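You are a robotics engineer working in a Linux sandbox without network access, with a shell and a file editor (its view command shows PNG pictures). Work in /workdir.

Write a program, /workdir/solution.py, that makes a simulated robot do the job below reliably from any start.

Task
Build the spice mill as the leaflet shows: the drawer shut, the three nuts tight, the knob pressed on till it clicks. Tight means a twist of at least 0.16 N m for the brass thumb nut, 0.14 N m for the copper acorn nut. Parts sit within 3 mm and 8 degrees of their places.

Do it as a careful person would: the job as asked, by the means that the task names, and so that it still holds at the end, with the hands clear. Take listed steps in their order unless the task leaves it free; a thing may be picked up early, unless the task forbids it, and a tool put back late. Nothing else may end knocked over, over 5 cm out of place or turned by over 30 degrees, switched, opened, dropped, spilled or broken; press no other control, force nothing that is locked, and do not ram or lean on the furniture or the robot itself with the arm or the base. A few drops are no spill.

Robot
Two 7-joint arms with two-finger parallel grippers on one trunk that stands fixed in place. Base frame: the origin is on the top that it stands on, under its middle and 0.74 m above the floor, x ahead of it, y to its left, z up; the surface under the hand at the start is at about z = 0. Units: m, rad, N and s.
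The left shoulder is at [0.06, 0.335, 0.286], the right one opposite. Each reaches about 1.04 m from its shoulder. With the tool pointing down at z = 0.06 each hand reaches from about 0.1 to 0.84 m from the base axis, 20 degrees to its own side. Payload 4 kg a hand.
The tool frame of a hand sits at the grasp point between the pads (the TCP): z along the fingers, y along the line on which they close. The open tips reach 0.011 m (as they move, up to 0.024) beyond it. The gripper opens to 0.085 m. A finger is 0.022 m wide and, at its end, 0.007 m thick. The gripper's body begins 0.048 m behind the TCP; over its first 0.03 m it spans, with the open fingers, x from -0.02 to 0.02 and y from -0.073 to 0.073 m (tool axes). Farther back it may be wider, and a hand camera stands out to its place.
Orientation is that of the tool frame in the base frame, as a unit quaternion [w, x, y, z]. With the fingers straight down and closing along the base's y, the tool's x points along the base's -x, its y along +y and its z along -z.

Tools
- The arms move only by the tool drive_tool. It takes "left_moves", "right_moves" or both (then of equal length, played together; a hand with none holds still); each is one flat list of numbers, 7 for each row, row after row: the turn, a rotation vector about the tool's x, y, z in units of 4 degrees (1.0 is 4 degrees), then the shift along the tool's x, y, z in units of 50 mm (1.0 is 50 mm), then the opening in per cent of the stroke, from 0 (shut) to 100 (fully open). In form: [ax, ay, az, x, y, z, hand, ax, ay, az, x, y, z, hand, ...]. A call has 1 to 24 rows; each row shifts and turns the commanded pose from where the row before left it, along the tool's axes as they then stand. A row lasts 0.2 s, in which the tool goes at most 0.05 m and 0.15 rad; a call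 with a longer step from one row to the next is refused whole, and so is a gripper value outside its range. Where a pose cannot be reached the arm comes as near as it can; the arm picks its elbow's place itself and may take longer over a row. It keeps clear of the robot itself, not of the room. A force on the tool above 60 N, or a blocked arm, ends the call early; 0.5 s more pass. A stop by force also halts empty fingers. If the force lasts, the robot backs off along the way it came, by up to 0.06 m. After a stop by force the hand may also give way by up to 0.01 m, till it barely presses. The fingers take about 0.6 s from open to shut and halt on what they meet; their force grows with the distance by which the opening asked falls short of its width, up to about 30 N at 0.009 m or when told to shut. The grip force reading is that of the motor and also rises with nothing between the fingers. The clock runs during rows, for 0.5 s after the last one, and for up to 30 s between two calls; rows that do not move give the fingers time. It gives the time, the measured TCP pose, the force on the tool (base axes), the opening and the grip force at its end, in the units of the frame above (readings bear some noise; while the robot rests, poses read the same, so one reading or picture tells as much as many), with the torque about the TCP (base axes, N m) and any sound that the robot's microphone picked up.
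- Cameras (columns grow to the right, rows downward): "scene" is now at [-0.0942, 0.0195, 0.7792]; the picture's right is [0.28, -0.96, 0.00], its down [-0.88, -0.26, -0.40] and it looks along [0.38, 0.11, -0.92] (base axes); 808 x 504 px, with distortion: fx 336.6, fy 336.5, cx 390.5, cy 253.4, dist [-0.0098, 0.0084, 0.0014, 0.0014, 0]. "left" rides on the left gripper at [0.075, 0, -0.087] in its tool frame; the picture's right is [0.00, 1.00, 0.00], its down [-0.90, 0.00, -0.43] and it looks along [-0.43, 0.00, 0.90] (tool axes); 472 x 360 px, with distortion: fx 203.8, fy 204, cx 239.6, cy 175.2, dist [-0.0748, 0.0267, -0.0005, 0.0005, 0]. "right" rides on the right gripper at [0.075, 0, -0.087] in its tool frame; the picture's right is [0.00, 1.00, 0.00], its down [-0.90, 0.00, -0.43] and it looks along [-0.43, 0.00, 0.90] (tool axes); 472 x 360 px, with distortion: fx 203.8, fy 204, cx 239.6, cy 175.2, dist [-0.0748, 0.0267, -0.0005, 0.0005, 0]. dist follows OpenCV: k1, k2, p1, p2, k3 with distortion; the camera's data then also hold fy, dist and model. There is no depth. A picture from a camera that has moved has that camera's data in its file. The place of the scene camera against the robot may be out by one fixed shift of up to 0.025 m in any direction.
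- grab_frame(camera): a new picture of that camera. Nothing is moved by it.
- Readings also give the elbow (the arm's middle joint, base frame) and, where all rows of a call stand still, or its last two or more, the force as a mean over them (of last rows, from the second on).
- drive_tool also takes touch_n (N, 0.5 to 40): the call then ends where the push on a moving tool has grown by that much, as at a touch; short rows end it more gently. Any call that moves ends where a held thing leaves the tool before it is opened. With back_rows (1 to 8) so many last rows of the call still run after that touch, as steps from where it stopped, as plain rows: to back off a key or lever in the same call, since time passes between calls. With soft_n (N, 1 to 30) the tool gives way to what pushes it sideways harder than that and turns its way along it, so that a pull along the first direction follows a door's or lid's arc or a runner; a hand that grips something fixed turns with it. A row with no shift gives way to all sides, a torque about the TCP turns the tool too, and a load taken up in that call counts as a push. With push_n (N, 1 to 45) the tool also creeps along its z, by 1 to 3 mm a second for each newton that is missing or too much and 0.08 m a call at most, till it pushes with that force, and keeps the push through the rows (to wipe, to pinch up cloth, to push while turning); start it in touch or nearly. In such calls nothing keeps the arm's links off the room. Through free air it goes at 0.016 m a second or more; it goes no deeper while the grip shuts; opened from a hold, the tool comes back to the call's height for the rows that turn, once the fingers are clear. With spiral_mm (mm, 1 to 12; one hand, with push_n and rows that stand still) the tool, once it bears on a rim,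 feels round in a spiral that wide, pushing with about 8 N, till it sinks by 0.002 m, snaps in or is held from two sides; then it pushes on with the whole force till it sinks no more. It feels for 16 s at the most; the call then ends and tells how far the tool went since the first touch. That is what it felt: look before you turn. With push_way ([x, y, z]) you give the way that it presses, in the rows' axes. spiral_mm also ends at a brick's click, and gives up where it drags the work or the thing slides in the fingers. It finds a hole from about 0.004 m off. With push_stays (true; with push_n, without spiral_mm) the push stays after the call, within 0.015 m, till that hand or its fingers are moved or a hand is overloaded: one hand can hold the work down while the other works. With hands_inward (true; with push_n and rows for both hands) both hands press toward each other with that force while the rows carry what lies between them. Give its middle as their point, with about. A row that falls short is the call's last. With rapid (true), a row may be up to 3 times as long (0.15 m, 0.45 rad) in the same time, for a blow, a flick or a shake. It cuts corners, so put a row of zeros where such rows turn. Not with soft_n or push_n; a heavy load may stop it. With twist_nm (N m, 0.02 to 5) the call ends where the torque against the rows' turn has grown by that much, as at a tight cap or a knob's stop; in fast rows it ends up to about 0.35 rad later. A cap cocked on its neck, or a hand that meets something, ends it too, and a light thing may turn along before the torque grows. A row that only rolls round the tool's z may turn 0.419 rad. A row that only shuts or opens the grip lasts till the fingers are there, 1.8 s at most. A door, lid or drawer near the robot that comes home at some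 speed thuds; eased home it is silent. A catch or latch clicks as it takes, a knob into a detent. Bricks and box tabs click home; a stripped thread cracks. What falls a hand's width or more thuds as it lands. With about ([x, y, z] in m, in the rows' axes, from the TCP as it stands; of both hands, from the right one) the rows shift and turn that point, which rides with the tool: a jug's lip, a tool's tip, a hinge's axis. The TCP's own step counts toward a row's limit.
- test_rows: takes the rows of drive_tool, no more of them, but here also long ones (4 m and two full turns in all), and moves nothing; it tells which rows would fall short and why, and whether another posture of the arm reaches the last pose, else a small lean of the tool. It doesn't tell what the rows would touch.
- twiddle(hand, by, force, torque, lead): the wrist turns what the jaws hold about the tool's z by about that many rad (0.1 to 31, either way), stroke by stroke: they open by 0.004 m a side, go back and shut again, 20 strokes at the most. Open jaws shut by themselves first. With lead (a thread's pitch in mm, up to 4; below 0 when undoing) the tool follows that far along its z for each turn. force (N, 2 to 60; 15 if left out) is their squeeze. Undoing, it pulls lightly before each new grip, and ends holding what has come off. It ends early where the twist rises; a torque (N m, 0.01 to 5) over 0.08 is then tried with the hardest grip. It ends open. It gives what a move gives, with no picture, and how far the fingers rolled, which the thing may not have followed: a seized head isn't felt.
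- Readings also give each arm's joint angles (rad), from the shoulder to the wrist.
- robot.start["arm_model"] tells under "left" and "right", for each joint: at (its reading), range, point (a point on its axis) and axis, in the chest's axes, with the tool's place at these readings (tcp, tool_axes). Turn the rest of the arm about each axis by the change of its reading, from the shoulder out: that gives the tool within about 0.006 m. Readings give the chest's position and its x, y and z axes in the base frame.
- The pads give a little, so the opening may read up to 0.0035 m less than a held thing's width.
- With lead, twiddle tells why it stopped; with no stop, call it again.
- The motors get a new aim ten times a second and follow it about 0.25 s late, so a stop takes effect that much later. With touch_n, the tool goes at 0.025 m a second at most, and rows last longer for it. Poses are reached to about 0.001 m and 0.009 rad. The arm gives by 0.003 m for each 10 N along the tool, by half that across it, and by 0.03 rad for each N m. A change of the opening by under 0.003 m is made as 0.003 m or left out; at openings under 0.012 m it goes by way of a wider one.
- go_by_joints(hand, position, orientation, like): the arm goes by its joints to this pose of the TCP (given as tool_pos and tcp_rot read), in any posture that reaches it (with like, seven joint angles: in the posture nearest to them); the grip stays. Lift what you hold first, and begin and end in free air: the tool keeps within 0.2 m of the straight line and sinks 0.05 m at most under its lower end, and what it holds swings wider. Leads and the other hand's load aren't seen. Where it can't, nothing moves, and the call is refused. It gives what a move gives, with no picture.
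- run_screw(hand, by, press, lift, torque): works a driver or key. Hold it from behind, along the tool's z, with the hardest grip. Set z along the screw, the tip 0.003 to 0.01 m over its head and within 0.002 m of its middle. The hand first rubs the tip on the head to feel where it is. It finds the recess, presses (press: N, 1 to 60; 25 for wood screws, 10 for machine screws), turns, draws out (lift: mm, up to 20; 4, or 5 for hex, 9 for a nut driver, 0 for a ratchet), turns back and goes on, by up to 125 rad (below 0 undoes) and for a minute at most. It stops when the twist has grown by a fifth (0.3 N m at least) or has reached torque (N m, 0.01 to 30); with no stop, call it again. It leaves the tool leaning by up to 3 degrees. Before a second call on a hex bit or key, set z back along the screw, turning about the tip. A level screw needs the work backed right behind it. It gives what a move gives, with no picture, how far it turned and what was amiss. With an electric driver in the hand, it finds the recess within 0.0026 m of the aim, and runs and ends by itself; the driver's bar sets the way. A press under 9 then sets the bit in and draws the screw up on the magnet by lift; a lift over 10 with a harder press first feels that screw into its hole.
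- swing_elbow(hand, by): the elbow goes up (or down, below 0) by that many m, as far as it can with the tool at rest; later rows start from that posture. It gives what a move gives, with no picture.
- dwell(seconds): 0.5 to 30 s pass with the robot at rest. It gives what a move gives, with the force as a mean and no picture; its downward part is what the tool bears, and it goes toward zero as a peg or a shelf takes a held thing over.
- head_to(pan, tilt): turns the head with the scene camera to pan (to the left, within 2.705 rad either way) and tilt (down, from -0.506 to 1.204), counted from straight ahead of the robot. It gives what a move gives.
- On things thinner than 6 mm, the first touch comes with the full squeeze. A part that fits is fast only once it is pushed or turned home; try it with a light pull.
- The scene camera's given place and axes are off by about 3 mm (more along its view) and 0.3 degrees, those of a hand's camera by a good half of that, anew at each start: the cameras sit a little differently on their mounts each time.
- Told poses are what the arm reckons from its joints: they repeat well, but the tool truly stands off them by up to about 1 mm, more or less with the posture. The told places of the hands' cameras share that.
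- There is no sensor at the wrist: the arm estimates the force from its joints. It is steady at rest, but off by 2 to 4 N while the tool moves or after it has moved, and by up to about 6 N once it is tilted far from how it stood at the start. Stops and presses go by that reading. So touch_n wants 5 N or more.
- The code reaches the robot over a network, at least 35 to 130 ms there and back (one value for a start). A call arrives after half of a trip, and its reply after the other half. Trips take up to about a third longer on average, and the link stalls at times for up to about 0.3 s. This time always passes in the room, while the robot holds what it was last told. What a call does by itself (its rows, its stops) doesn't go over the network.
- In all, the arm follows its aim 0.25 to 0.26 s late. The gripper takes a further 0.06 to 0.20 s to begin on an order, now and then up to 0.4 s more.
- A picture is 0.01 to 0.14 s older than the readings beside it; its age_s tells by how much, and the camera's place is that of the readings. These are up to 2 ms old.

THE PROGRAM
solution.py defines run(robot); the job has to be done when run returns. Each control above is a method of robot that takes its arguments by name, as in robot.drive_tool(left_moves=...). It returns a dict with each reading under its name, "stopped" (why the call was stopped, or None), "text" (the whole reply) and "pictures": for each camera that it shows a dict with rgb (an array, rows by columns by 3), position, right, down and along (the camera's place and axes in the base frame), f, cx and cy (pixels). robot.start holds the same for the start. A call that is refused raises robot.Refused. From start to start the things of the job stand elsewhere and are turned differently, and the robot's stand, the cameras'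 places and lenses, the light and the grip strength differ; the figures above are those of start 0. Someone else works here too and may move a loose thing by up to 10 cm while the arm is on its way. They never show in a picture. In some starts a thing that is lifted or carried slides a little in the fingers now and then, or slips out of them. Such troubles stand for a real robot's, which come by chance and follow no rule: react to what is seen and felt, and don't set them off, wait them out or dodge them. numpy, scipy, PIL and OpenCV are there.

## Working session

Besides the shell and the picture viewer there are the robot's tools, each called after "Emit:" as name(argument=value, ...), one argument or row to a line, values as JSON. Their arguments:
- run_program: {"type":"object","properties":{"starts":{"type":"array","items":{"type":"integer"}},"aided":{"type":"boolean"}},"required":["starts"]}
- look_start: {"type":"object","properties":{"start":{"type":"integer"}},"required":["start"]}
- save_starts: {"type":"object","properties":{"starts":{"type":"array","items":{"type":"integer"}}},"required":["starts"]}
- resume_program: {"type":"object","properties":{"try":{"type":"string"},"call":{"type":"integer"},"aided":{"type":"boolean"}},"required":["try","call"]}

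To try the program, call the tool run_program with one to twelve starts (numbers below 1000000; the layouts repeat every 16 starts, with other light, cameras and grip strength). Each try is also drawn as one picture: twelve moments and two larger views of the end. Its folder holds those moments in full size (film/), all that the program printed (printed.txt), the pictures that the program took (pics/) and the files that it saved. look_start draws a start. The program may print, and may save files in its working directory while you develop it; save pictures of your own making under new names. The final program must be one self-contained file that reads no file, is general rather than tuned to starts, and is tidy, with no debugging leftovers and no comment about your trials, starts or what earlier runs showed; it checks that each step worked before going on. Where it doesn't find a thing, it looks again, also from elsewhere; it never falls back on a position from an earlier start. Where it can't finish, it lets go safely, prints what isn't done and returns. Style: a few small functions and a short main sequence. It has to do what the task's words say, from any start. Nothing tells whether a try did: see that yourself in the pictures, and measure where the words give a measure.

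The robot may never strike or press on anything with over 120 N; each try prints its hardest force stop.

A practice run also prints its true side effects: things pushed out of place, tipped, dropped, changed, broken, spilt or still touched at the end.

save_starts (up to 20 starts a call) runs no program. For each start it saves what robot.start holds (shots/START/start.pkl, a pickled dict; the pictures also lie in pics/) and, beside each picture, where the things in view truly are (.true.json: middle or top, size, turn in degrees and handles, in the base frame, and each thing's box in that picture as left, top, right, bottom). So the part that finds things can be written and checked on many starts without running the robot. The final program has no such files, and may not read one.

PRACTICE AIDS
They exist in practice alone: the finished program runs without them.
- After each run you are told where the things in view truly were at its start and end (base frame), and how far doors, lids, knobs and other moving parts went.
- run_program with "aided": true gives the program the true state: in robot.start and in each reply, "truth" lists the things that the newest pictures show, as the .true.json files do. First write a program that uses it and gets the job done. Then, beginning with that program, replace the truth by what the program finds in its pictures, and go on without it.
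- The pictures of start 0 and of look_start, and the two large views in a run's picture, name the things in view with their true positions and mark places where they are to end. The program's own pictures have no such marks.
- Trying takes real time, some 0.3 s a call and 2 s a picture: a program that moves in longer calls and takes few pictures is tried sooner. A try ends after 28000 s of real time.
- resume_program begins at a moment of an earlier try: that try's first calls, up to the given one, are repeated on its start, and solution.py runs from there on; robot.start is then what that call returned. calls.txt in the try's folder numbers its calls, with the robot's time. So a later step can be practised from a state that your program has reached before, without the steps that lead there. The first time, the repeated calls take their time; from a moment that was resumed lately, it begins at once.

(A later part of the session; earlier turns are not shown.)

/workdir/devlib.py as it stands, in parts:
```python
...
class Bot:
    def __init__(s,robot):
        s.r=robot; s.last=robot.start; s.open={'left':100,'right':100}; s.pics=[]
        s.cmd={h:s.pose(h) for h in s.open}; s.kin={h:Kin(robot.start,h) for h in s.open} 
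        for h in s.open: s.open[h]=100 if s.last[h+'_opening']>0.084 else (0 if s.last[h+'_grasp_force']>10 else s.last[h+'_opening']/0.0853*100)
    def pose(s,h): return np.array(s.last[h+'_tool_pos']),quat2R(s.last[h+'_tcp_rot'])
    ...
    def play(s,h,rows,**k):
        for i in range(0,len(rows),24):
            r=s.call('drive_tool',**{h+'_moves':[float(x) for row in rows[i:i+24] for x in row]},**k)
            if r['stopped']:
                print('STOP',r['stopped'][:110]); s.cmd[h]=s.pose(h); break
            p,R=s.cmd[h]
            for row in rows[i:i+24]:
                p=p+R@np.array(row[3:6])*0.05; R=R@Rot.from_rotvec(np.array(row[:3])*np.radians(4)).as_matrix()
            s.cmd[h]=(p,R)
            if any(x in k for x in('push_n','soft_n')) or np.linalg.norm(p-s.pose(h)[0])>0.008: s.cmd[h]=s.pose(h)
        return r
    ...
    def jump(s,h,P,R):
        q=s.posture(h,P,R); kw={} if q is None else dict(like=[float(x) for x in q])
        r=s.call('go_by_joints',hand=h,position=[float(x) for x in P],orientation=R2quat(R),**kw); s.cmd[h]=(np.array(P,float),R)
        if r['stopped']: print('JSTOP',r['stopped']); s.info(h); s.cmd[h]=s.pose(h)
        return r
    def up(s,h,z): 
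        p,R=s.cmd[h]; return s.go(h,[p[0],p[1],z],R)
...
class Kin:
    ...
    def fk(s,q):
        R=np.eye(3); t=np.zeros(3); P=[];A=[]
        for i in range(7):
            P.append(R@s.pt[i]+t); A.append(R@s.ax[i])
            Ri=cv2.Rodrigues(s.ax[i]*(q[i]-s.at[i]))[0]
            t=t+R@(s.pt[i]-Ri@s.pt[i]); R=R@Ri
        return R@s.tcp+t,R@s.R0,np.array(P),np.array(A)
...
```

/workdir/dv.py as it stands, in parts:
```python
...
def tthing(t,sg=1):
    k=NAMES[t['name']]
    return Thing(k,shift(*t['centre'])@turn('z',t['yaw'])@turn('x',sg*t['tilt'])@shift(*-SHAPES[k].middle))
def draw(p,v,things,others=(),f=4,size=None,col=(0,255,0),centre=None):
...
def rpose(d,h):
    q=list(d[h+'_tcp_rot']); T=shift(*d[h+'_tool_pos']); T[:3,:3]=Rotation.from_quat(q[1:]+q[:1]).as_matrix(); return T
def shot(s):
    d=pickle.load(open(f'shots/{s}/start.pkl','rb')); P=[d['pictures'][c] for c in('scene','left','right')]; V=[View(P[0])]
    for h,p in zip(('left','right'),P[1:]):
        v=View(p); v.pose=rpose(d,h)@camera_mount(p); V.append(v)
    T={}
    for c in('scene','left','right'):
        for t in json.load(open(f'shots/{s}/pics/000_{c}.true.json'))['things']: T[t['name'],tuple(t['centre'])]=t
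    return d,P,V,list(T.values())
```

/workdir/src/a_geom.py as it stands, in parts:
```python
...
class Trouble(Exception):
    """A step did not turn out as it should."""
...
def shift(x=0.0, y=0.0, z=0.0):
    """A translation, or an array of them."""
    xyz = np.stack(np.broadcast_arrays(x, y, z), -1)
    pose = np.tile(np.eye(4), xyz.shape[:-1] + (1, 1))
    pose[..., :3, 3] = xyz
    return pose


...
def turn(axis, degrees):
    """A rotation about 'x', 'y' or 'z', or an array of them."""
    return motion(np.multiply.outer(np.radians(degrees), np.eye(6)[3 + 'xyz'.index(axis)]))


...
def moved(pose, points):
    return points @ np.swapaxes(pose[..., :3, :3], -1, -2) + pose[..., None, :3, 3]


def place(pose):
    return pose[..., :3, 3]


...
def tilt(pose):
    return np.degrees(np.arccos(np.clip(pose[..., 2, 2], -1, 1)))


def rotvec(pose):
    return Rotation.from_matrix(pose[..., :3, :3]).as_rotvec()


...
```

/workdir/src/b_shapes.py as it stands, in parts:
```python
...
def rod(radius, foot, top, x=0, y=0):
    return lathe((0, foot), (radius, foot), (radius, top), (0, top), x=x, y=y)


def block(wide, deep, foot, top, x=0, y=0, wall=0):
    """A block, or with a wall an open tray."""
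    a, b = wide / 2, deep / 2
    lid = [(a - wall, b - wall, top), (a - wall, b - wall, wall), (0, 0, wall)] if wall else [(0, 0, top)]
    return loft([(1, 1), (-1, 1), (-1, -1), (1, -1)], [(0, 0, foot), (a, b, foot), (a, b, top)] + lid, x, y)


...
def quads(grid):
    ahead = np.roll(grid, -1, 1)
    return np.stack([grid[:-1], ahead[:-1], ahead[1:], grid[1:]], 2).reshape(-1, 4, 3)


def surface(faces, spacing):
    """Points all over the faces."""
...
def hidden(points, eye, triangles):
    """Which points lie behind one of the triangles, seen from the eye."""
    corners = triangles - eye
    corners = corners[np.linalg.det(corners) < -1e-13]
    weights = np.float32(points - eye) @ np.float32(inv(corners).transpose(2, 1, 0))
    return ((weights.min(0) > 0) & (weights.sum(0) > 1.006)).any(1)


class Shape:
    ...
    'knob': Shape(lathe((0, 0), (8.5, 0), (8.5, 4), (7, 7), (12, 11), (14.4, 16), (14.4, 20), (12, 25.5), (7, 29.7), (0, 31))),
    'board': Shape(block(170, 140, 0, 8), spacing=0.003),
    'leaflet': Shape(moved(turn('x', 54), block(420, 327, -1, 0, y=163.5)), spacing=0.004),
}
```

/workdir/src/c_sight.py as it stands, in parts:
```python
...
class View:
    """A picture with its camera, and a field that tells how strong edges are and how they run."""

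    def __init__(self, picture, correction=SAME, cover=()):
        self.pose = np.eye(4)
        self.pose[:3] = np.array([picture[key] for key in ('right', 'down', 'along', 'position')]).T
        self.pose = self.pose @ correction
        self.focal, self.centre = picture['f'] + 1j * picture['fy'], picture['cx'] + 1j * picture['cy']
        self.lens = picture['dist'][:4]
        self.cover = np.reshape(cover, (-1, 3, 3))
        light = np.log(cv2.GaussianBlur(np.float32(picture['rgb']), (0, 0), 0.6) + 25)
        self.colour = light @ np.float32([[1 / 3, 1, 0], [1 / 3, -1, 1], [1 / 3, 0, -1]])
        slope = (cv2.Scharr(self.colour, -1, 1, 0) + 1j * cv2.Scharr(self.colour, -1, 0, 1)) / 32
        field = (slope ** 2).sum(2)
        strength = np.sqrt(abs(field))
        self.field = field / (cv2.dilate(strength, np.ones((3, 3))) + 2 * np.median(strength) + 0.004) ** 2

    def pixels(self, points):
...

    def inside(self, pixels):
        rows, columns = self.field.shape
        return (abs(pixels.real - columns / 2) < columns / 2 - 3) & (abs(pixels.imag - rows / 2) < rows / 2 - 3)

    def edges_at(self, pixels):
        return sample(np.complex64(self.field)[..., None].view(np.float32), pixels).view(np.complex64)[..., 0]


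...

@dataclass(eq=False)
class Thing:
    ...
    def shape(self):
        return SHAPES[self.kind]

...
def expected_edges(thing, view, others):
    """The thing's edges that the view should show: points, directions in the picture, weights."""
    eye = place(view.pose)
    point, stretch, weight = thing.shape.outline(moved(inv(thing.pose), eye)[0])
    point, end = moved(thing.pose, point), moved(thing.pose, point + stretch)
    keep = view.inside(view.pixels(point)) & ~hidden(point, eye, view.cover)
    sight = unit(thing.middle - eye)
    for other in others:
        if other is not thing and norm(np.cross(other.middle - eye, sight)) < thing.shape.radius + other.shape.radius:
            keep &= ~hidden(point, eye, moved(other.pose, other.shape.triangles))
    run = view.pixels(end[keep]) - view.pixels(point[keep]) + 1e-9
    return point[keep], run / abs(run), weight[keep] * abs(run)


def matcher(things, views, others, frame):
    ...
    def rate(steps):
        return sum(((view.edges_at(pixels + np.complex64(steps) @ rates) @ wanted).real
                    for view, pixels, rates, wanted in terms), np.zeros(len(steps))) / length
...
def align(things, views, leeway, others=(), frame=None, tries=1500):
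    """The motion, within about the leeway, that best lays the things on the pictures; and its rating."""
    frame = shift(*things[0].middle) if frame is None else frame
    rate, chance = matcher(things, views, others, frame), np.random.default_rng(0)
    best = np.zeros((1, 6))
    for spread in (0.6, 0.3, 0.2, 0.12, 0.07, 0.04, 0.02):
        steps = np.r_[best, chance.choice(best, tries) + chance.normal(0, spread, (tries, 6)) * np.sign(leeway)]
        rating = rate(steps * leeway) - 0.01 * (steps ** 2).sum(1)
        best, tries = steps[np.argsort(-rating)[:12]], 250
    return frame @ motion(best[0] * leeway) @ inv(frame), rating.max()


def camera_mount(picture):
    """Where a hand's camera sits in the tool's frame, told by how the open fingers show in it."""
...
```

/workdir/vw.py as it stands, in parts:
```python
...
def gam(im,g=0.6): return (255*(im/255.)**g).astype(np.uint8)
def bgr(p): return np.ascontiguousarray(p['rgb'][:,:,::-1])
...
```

View /workdir/v/a.png

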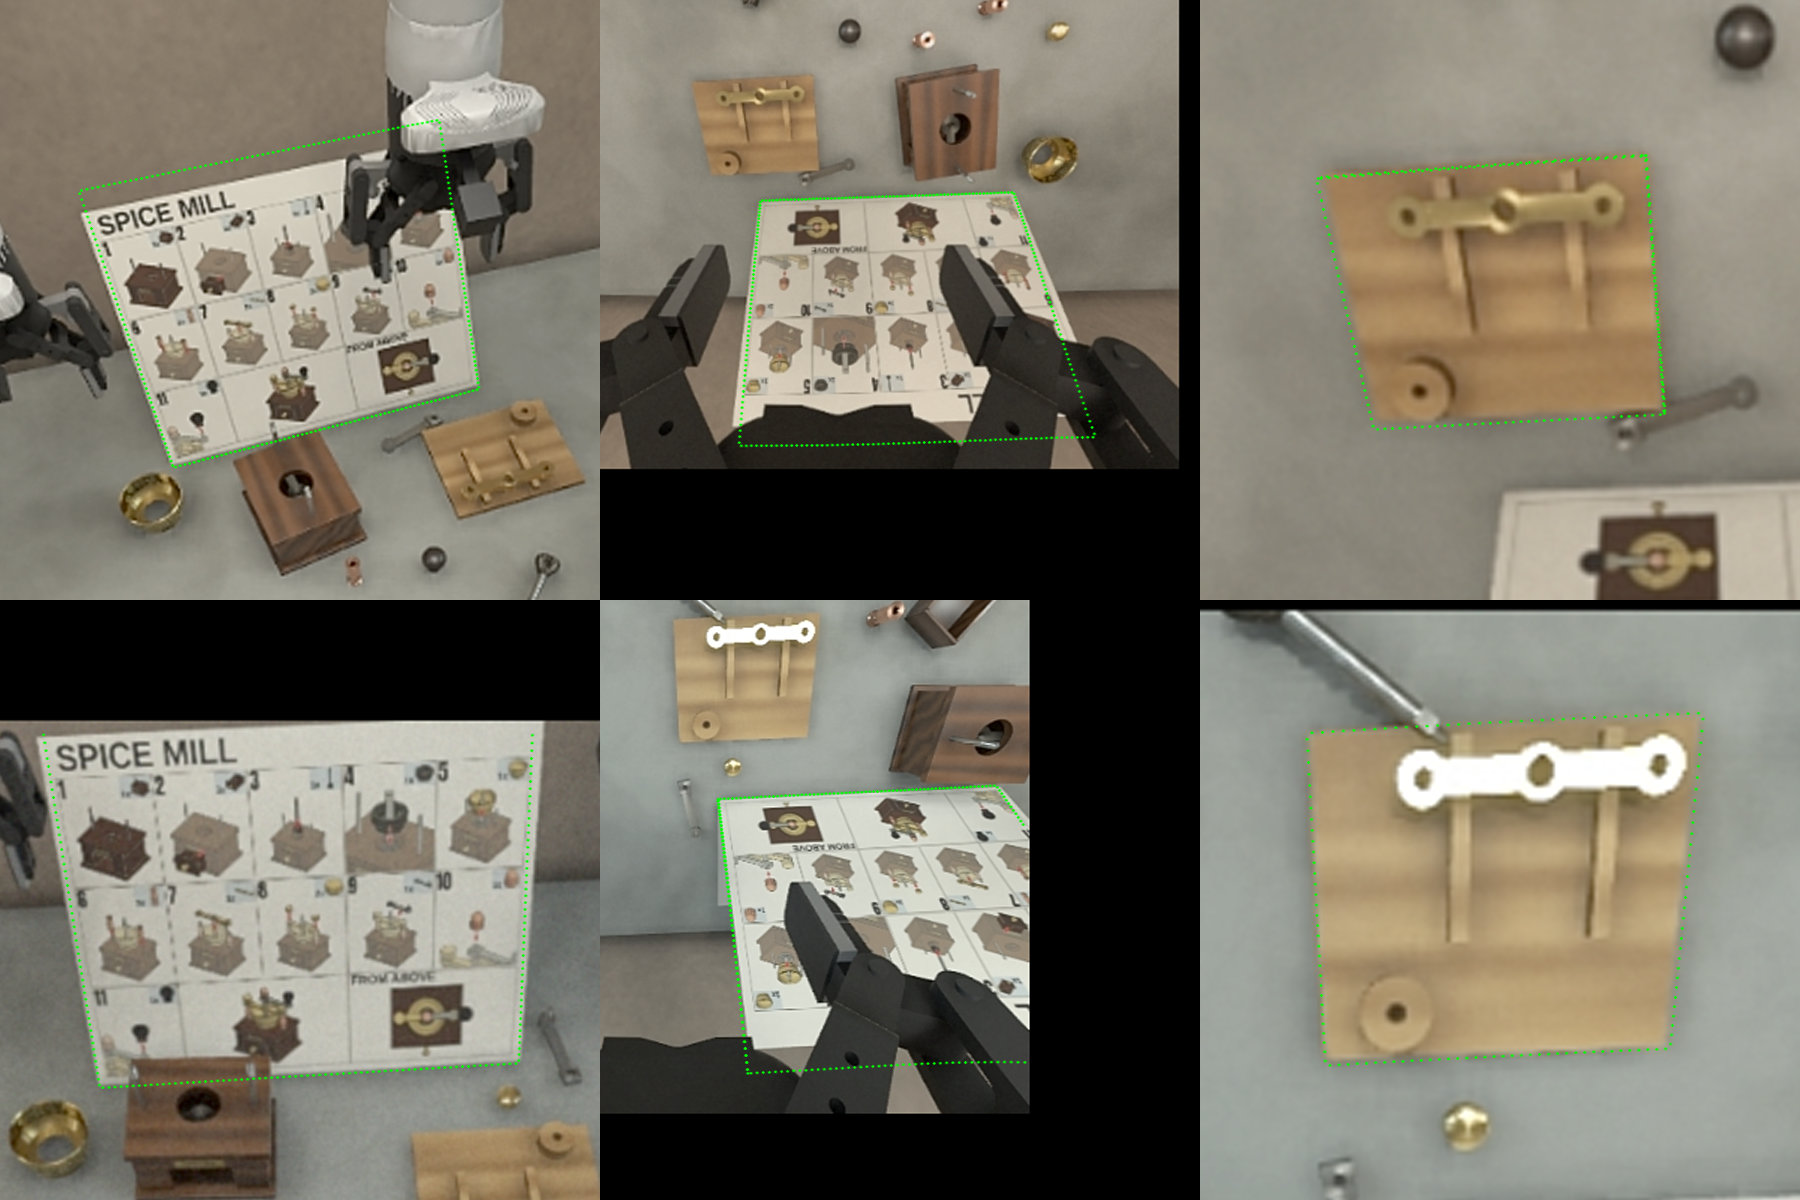

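```bash
cd /workdir
python - <<'EOF'
s=open('/workdir/src/b_shapes.py').read()
s=s.replace("moved(turn('x', 54), block(420, 327, -1, 0, y=163.5))","moved(turn('x', 62), block(420, 297, 0, 2, y=150))")
s=s.replace("Shape(block(170, 140, 0, 8), spacing=0.003)","Shape(block(170, 140, 0, 8), block(7, 80, 8, 18, x=-50, y=-25), block(7, 80, 8, 18, x=15, y=-25),\n                   rod(17, 8, 22, x=50, y=45), spacing=0.003)")
open('/workdir/src/b_shapes.py','w').write(s)
EOF
cat > src/e_arms.py <<'EOF'
# ---------------------------------------------------------------- arms

STROKE = 0.0853
UPPER_ARM, FOREARM, WRIST = 0.4208, 0.3143, 0.3095
READY = np.array([-0.26, 0.25, 1.42, 0, 1.47, 0])
PARKED = np.array([-0.26, -0.2, 0.9, 0, 1.5, 0])
MARGINS = np.array([0.002, 0.004, 0.008, 0.016, 0.06])
CELL = 0.002


def fingertip(opening):
    """How far the fingertips reach beyond the TCP."""
    return np.interp(opening, [0, 0.017, 0.03, 0.043, 0.06, 0.072, STROKE], [0.0241, 0.0245, 0.0238, 0.0223, 0.0192, 0.016, 0.011])


def hand_solids(opening):
    """Pads, fingers, links and body in the tool's frame; last, the wrist's cameras."""
    half, tip = 500 * opening, 1000 * fingertip(opening)
    fingers = [(22, half, half + 7.5, tip - 38, tip), (16, half + 7, half + 15, tip - 38, tip - 11),
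               (39, max(half - 12, 3), half + 32, tip - 62, tip - 38), (39, 3, 73, -90, tip - 60)]
    return [block(wide, outer - inner, back, front, y=side * (inner + outer) / 2)
            for wide, inner, outer, back, front in fingers for side in (1, -1)] + [
        block(40, 40, -78, -48), block(76, 84, -150, -76), block(48, 46, -118, -74, x=78), block(60, 100, -190, -130, x=60)]


@lru_cache(None)
def hand_points(opening):
    solids = hand_solids(opening)
    return np.float32(np.concatenate([surface(quads(grid), 0.005 if i < 4 else 0.009) for i, grid in enumerate(solids)]))


def cells(points):
    """The rows and columns of the height map under the points."""
    return np.clip(np.int32((points[..., 0] + 0.3) / CELL), 0, 749), np.clip(np.int32((points[..., 1] + 1) / CELL), 0, 999)


class Heights:
    """A map of how high everything stands, grown by each of the margins."""

    def __init__(self, things):
        x, y = np.mgrid[-0.3:1.2:750j, -1:1:1000j]
        top = np.full(x.shape, -1, np.float32)
        top[np.hypot(x - 0.06, abs(y) - 0.33) < 0.065] = 0.36
        top[(x < 0.04) & (abs(y) < 0.05)] = 0.9
        for thing in things:
            points = thing.points
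            np.maximum.at(top, cells(points), points[:, 2])
            if thing.kind == 'leaflet':
                behind = inv(thing.pose)[1]
                top[behind[0] * x + behind[1] * y + behind[3] > 0.21] = 2
        self.grown = []
        for margin in MARGINS:
            size = 2 * round(margin / CELL) + 1
            kind = cv2.MORPH_ELLIPSE if 3 < size < 20 else cv2.MORPH_RECT
            self.grown.append(cv2.dilate(top, cv2.getStructuringElement(kind, (size, size))) + margin)

    def gap(self, points, grade):
        """For each set of points, how far it could sink and still keep that margin."""
        return (points[..., 2] - self.grown[grade][cells(points)]).min(-1)

    def risk(self, poses, points):
        """A cost for the points at each of the poses: 0 if well clear, infinite if they touch."""
        points = moved(np.float32(poses), points)
        risk = np.select([self.gap(points, grade) < 0 for grade in range(4)], [np.inf, 3, 1, 0.3], 0)
        return np.where(points[..., 2].min(-1) < 0.001, np.inf, risk)


class Hand:
    """An arm with its gripper and camera. Its joints are reckoned with the elbow straight up."""

    def __init__(self, robot, side):
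        self.robot, self.side, self.reading = robot, side, robot.start
        self.sign = 1 if side == 'left' else -1
        self.shoulder = np.array([0.06, 0.33 * self.sign, 0.286])
        self.mount = camera_mount(robot.start['pictures'][side])
        self.asked, self.parked = STROKE, False

    @property
    def pose(self):
        pose = shift(*self.reading[self.side + '_tool_pos'])
        pose[:3, :3] = Rotation.from_quat(np.roll(self.reading[self.side + '_tcp_rot'], -1)).as_matrix()
        return pose

    @property
    def opening(self):
        return self.reading[self.side + '_opening']

    def joints(self, tools):
        x, y, z = (place(tools) - WRIST * tools[..., :3, 2] - self.shoulder).T
        swing, out = np.arctan2(y, x), np.hypot(x, y)
        bend = np.arccos(np.clip((out ** 2 + z ** 2 - UPPER_ARM ** 2 - FOREARM ** 2) / (2 * UPPER_ARM * FOREARM), -1, 1))
        lean = np.arctan2(out, z) - np.arctan2(FOREARM * np.sin(bend), UPPER_ARM + FOREARM * np.cos(bend))
        wrist = turn('y', -np.degrees(lean + bend)) @ turn('z', -np.degrees(swing)) @ tools
        return np.stack([swing * self.sign, lean, bend, np.arctan2(wrist[..., 1, 2], wrist[..., 0, 2]),
                         np.radians(tilt(wrist)), np.arctan2(-wrist[..., 2, 1], wrist[..., 2, 0])], -1)

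    def tool(self, joints):
        swing, lean, bend, twist, nod, roll = np.degrees(joints).T
        return (shift(*self.shoulder) @ turn('z', swing * self.sign) @ turn('y', lean) @ shift(z=UPPER_ARM) @ turn('y', bend)
                @ shift(z=FOREARM) @ turn('z', twist) @ turn('y', nod) @ shift(z=WRIST) @ turn('z', roll + 180))

    def strain(self, tools, heights):
        """A cost for each tool pose: infinite where the arm can't take it or would touch something."""
        swing, lean, bend, twist, nod, roll = self.joints(tools).T
        wrist = place(tools) - WRIST * tools[:, :3, 2]
        elbow = self.shoulder + UPPER_ARM * np.c_[np.sin(lean) * np.cos(swing), np.sin(lean) * np.sin(swing) * self.sign, np.cos(lean)]
        links = np.r_[np.linspace(wrist + 0.15 * tools[:, :3, 2], wrist, 4), np.linspace(wrist, elbow, 6)]
        able = ((bend > 0.3) & (bend < 2.45) & (lean > 0.05) & (abs(swing) < 1.9) & (abs(twist) < 2.2) & (nod > 0.15) & (nod < 1.95)
                & (abs(roll) < 2.75) & (heights.gap(links.swapaxes(0, 1), 4) > 0) & (wrist[:, 2] > 0.07))
        cost = (roll / 2.6) ** 4 + (twist / 1.8) ** 2 + ((bend - 1.45) / 1.05) ** 6 + (tilt(tools) / 45) ** 2 + tilt(tools) / 45
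        return np.where(able, cost, np.inf)

    def call(self, name, **arguments):
        self.reading = getattr(self.robot, name)(**arguments)
        return self.reading['stopped']

    def drive(self, *poses, step=0.04, swing=0.13, **options):
        """Goes straight from pose to pose. Returns why it was stopped, if it was."""
        rows, now = [], self.pose
        for pose in poses:
            spin, way = rotvec(inv(now) @ pose), place(pose) - place(now)
            count = int(max(norm(way) / step, norm(spin) / swing)) + 1
            for i in range(count):
                axes = now[:3, :3] @ Rotation.from_rotvec(spin * i / count).as_matrix()
                rows.append([*np.degrees(spin) / 4 / count, *way @ axes / 0.05 / count, 100 * self.asked / STROKE])
            now = pose
        for first in range(0, len(rows), 24):
            if self.call('drive_tool', **{self.side + '_moves': np.ravel(rows[first:first + 24]).tolist()}, **options):
                break
        return self.reading['stopped']

    def rise(self, height, **options):
        return self.drive(shift(z=height) @ self.pose, **options)

    def open_to(self, opening):
        self.asked = min(opening, STROKE)
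        self.drive(self.pose)

    def settle(self, pose):
        """Takes out what a move has left over."""
        for _ in range(4):
            if norm(place(pose) - place(self.pose)) > 0.0006:
                self.drive(shift(*0.25 * (place(self.pose) - place(pose))) @ pose)

    def travel(self, goal, heights, load=()):
        """Lifts the hand and its load as far as is needed, swings it over and lowers it to the goal."""
        ends = self.joints(np.array([self.pose, goal]))
        way = self.tool(np.linspace(*ends, 3 + int(abs((ends[1] - ends[0]) * (30, 30, 15, 8, 8, 6)).max())))
        way[:, 2, 3] = np.linspace(self.pose[2, 3], goal[2, 3], len(way))
        points = moved(way, np.r_[hand_points(round(self.opening, 3)), np.reshape(load, (-1, 3))])
        level = way[:, 2, 3] - np.clip(np.minimum(heights.gap(points, 3), points[..., 2].min(1) - 0.015), -0.3, 0)
        level = np.minimum(np.maximum.accumulate(level), np.maximum.accumulate(level[::-1])[::-1])
        way[:, 2, 3] = [level[max(i - 2, 0):i + 3].max() for i in range(len(way))]
        stopped = self.drive(way[0]) or self.drive(*way[1:])
        if stopped or norm(place(way[-1]) - place(self.pose)) > 0.03 or self.drive(goal, step=0.025):
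            raise Trouble(f'the {self.side} arm was held up on its way: {self.reading["stopped"]}')

    def fold(self, joints):
        swing, lean, bend, twist, nod, roll = joints.tolist()
        pose = self.tool(joints)
        self.call('go_by_joints', hand=self.side, position=place(pose).tolist(), like=[-swing, lean, 0, bend, twist, nod, roll],
                  orientation=np.roll(Rotation.from_matrix(pose[:3, :3]).as_quat(), 1).tolist())
        self.parked = joints is PARKED

    def look(self):
        picture = self.robot.grab_frame(camera=self.side)['pictures'][self.side]
        view = View(picture)
        view.pose = self.pose @ self.mount
        for grid in hand_solids(self.opening)[:-2]:
            view.blank(moved(self.pose, grid.reshape(-1, 3)))
        return view


EOF
python - <<'EOF'
s=open('/workdir/src/c_sight.py').read()
s=s.replace("def __init__(self, picture, correction=SAME, cover=()):","def __init__(self, picture):").replace("        self.pose = self.pose @ correction\n","")
s=s.replace("        self.cover = np.reshape(cover, (-1, 3, 3))\n","        self.free = np.pad(np.ones(np.subtract(picture['rgb'].shape[:2], 6), np.uint8), 3)\n")
a=s.index("    def inside(self"); b=s.index("@dataclass")
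s=s[:a]+'''    def blank(self, corners):
        """Marks the part of the picture that a solid with these corners covers."""
        pixels = self.pixels(corners)
        cv2.fillConvexPoly(self.free, cv2.convexHull(np.int32(np.c_[pixels.real, pixels.imag].round())), 0)


def sample(image, pixels):
    pixels = np.atleast_2d(pixels)
    return cv2.remap(image, np.float32(pixels.real), np.float32(pixels.imag), cv2.INTER_LINEAR)


'''+s[b:]
s=s.replace("        self.field = field / (cv2.dilate(strength, np.ones((3, 3))) + 2 * np.median(strength) + 0.004) ** 2\n","        field /= (cv2.dilate(strength, np.ones((3, 3))) + 2 * np.median(strength) + 0.004) ** 2\n        self.field = np.dstack([field.real, field.imag])\n")
s=s.replace("    keep = view.inside(view.pixels(point)) & ~hidden(point, eye, view.cover)\n","    keep = sample(view.free, view.pixels(point) + np.c_[[0, 2, -2, 2j, -2j]]).all(0)\n")
s=s.replace("(view.edges_at(pixels + np.complex64(steps) @ rates) @ wanted).real","(sample(view.field, pixels + np.complex64(steps) @ rates).view(np.complex64)[..., 0] @ wanted).real")
open('/workdir/src/c_sight.py','w').write(s)
s=open('/workdir/dv.py').read()
s=s.replace("v.pose=rpose(d,h)@camera_mount(p); V.append(v)","v.pose=rpose(d,h)@camera_mount(p); V.append(v)\n        for g in hand_solids(0.0853)[:-2]: v.blank(moved(rpose(d,h),g.reshape(-1,3)))")
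open('/workdir/dv.py','w').write(s)
EOF
cat > t4.py <<'EOF'
from dv import *
import devlib
class R: start=pickle.load(open('shots/13/start.pkl','rb'))
H={h:Hand(R,h) for h in('left','right')}
for h,a in H.items():
    k=devlib.Kin(R.start,h)
    for j in(READY,PARKED,np.array([-.5,.6,1.5,.7,1.,.9])):
        T=a.tool(j); p,Rm,_,_=k.fk([-j[0],j[1],0,j[2],a.sign*j[3],j[4],a.sign*j[5]]); print(h,place(T),p,abs(Rm-T[:3,:3]).max(),abs(a.joints(T)-j).max())
print(len(hand_points(0.03)))
ims=[]
d,P,V,T=shot(13); TH=[tthing(t) for t in T]; t0=time.time(); Heights(TH); print(time.time()-t0)
for k in('leaflet','board'):
    t=[t for t in TH if t.kind==k]
    ims.append(draw(P[2],V[2],t,f=1.5 if k=='leaflet' else 4,size=540))
P=pickle.load(open('runs/008_start13/pics.pkl','rb'))
for i,w in((0,.0715),(3,.0493),(6,.0167),(12,.0288)):
    p=P[i]; v=View(p); v.pose=H['left'].mount
    for g in hand_solids(w)[:-2]: v.blank(g.reshape(-1,3))
    im=gam(bgr(p),0.6); im[...,2][v.free==0]+=60; ims.append(up(im[150:,60:420],1.75))
cv2.imwrite('v/a.png',grid(ims,3))
EOF
python t4.py
```

```text
left [0.4633 0.2227 0.3531] [0.4631 0.2215 0.3529] 0.00016341509421297974 2.220446049250313e-16
left [0.4167 0.2351 0.7567] [0.4163 0.2339 0.7565] 0.00015654150735566752 2.220446049250313e-16
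left [0.6255 0.2123 0.2183] [0.6248 0.2112 0.2178] 0.00017576759390924845 4.440892098500626e-16
right [ 0.4633 -0.2227  0.3531] [ 0.463  -0.2214  0.3528] 0.00010394218996440108 2.220446049250313e-16
right [ 0.4167 -0.2351  0.7567] [ 0.4164 -0.2338  0.7564] 9.594713738952931e-05 2.220446049250313e-16
right [0.4646 0.0822 0.2183] [0.4641 0.0834 0.2181] 6.822072910617205e-05 4.440892098500626e-16
3330
0.0545506477355957
```

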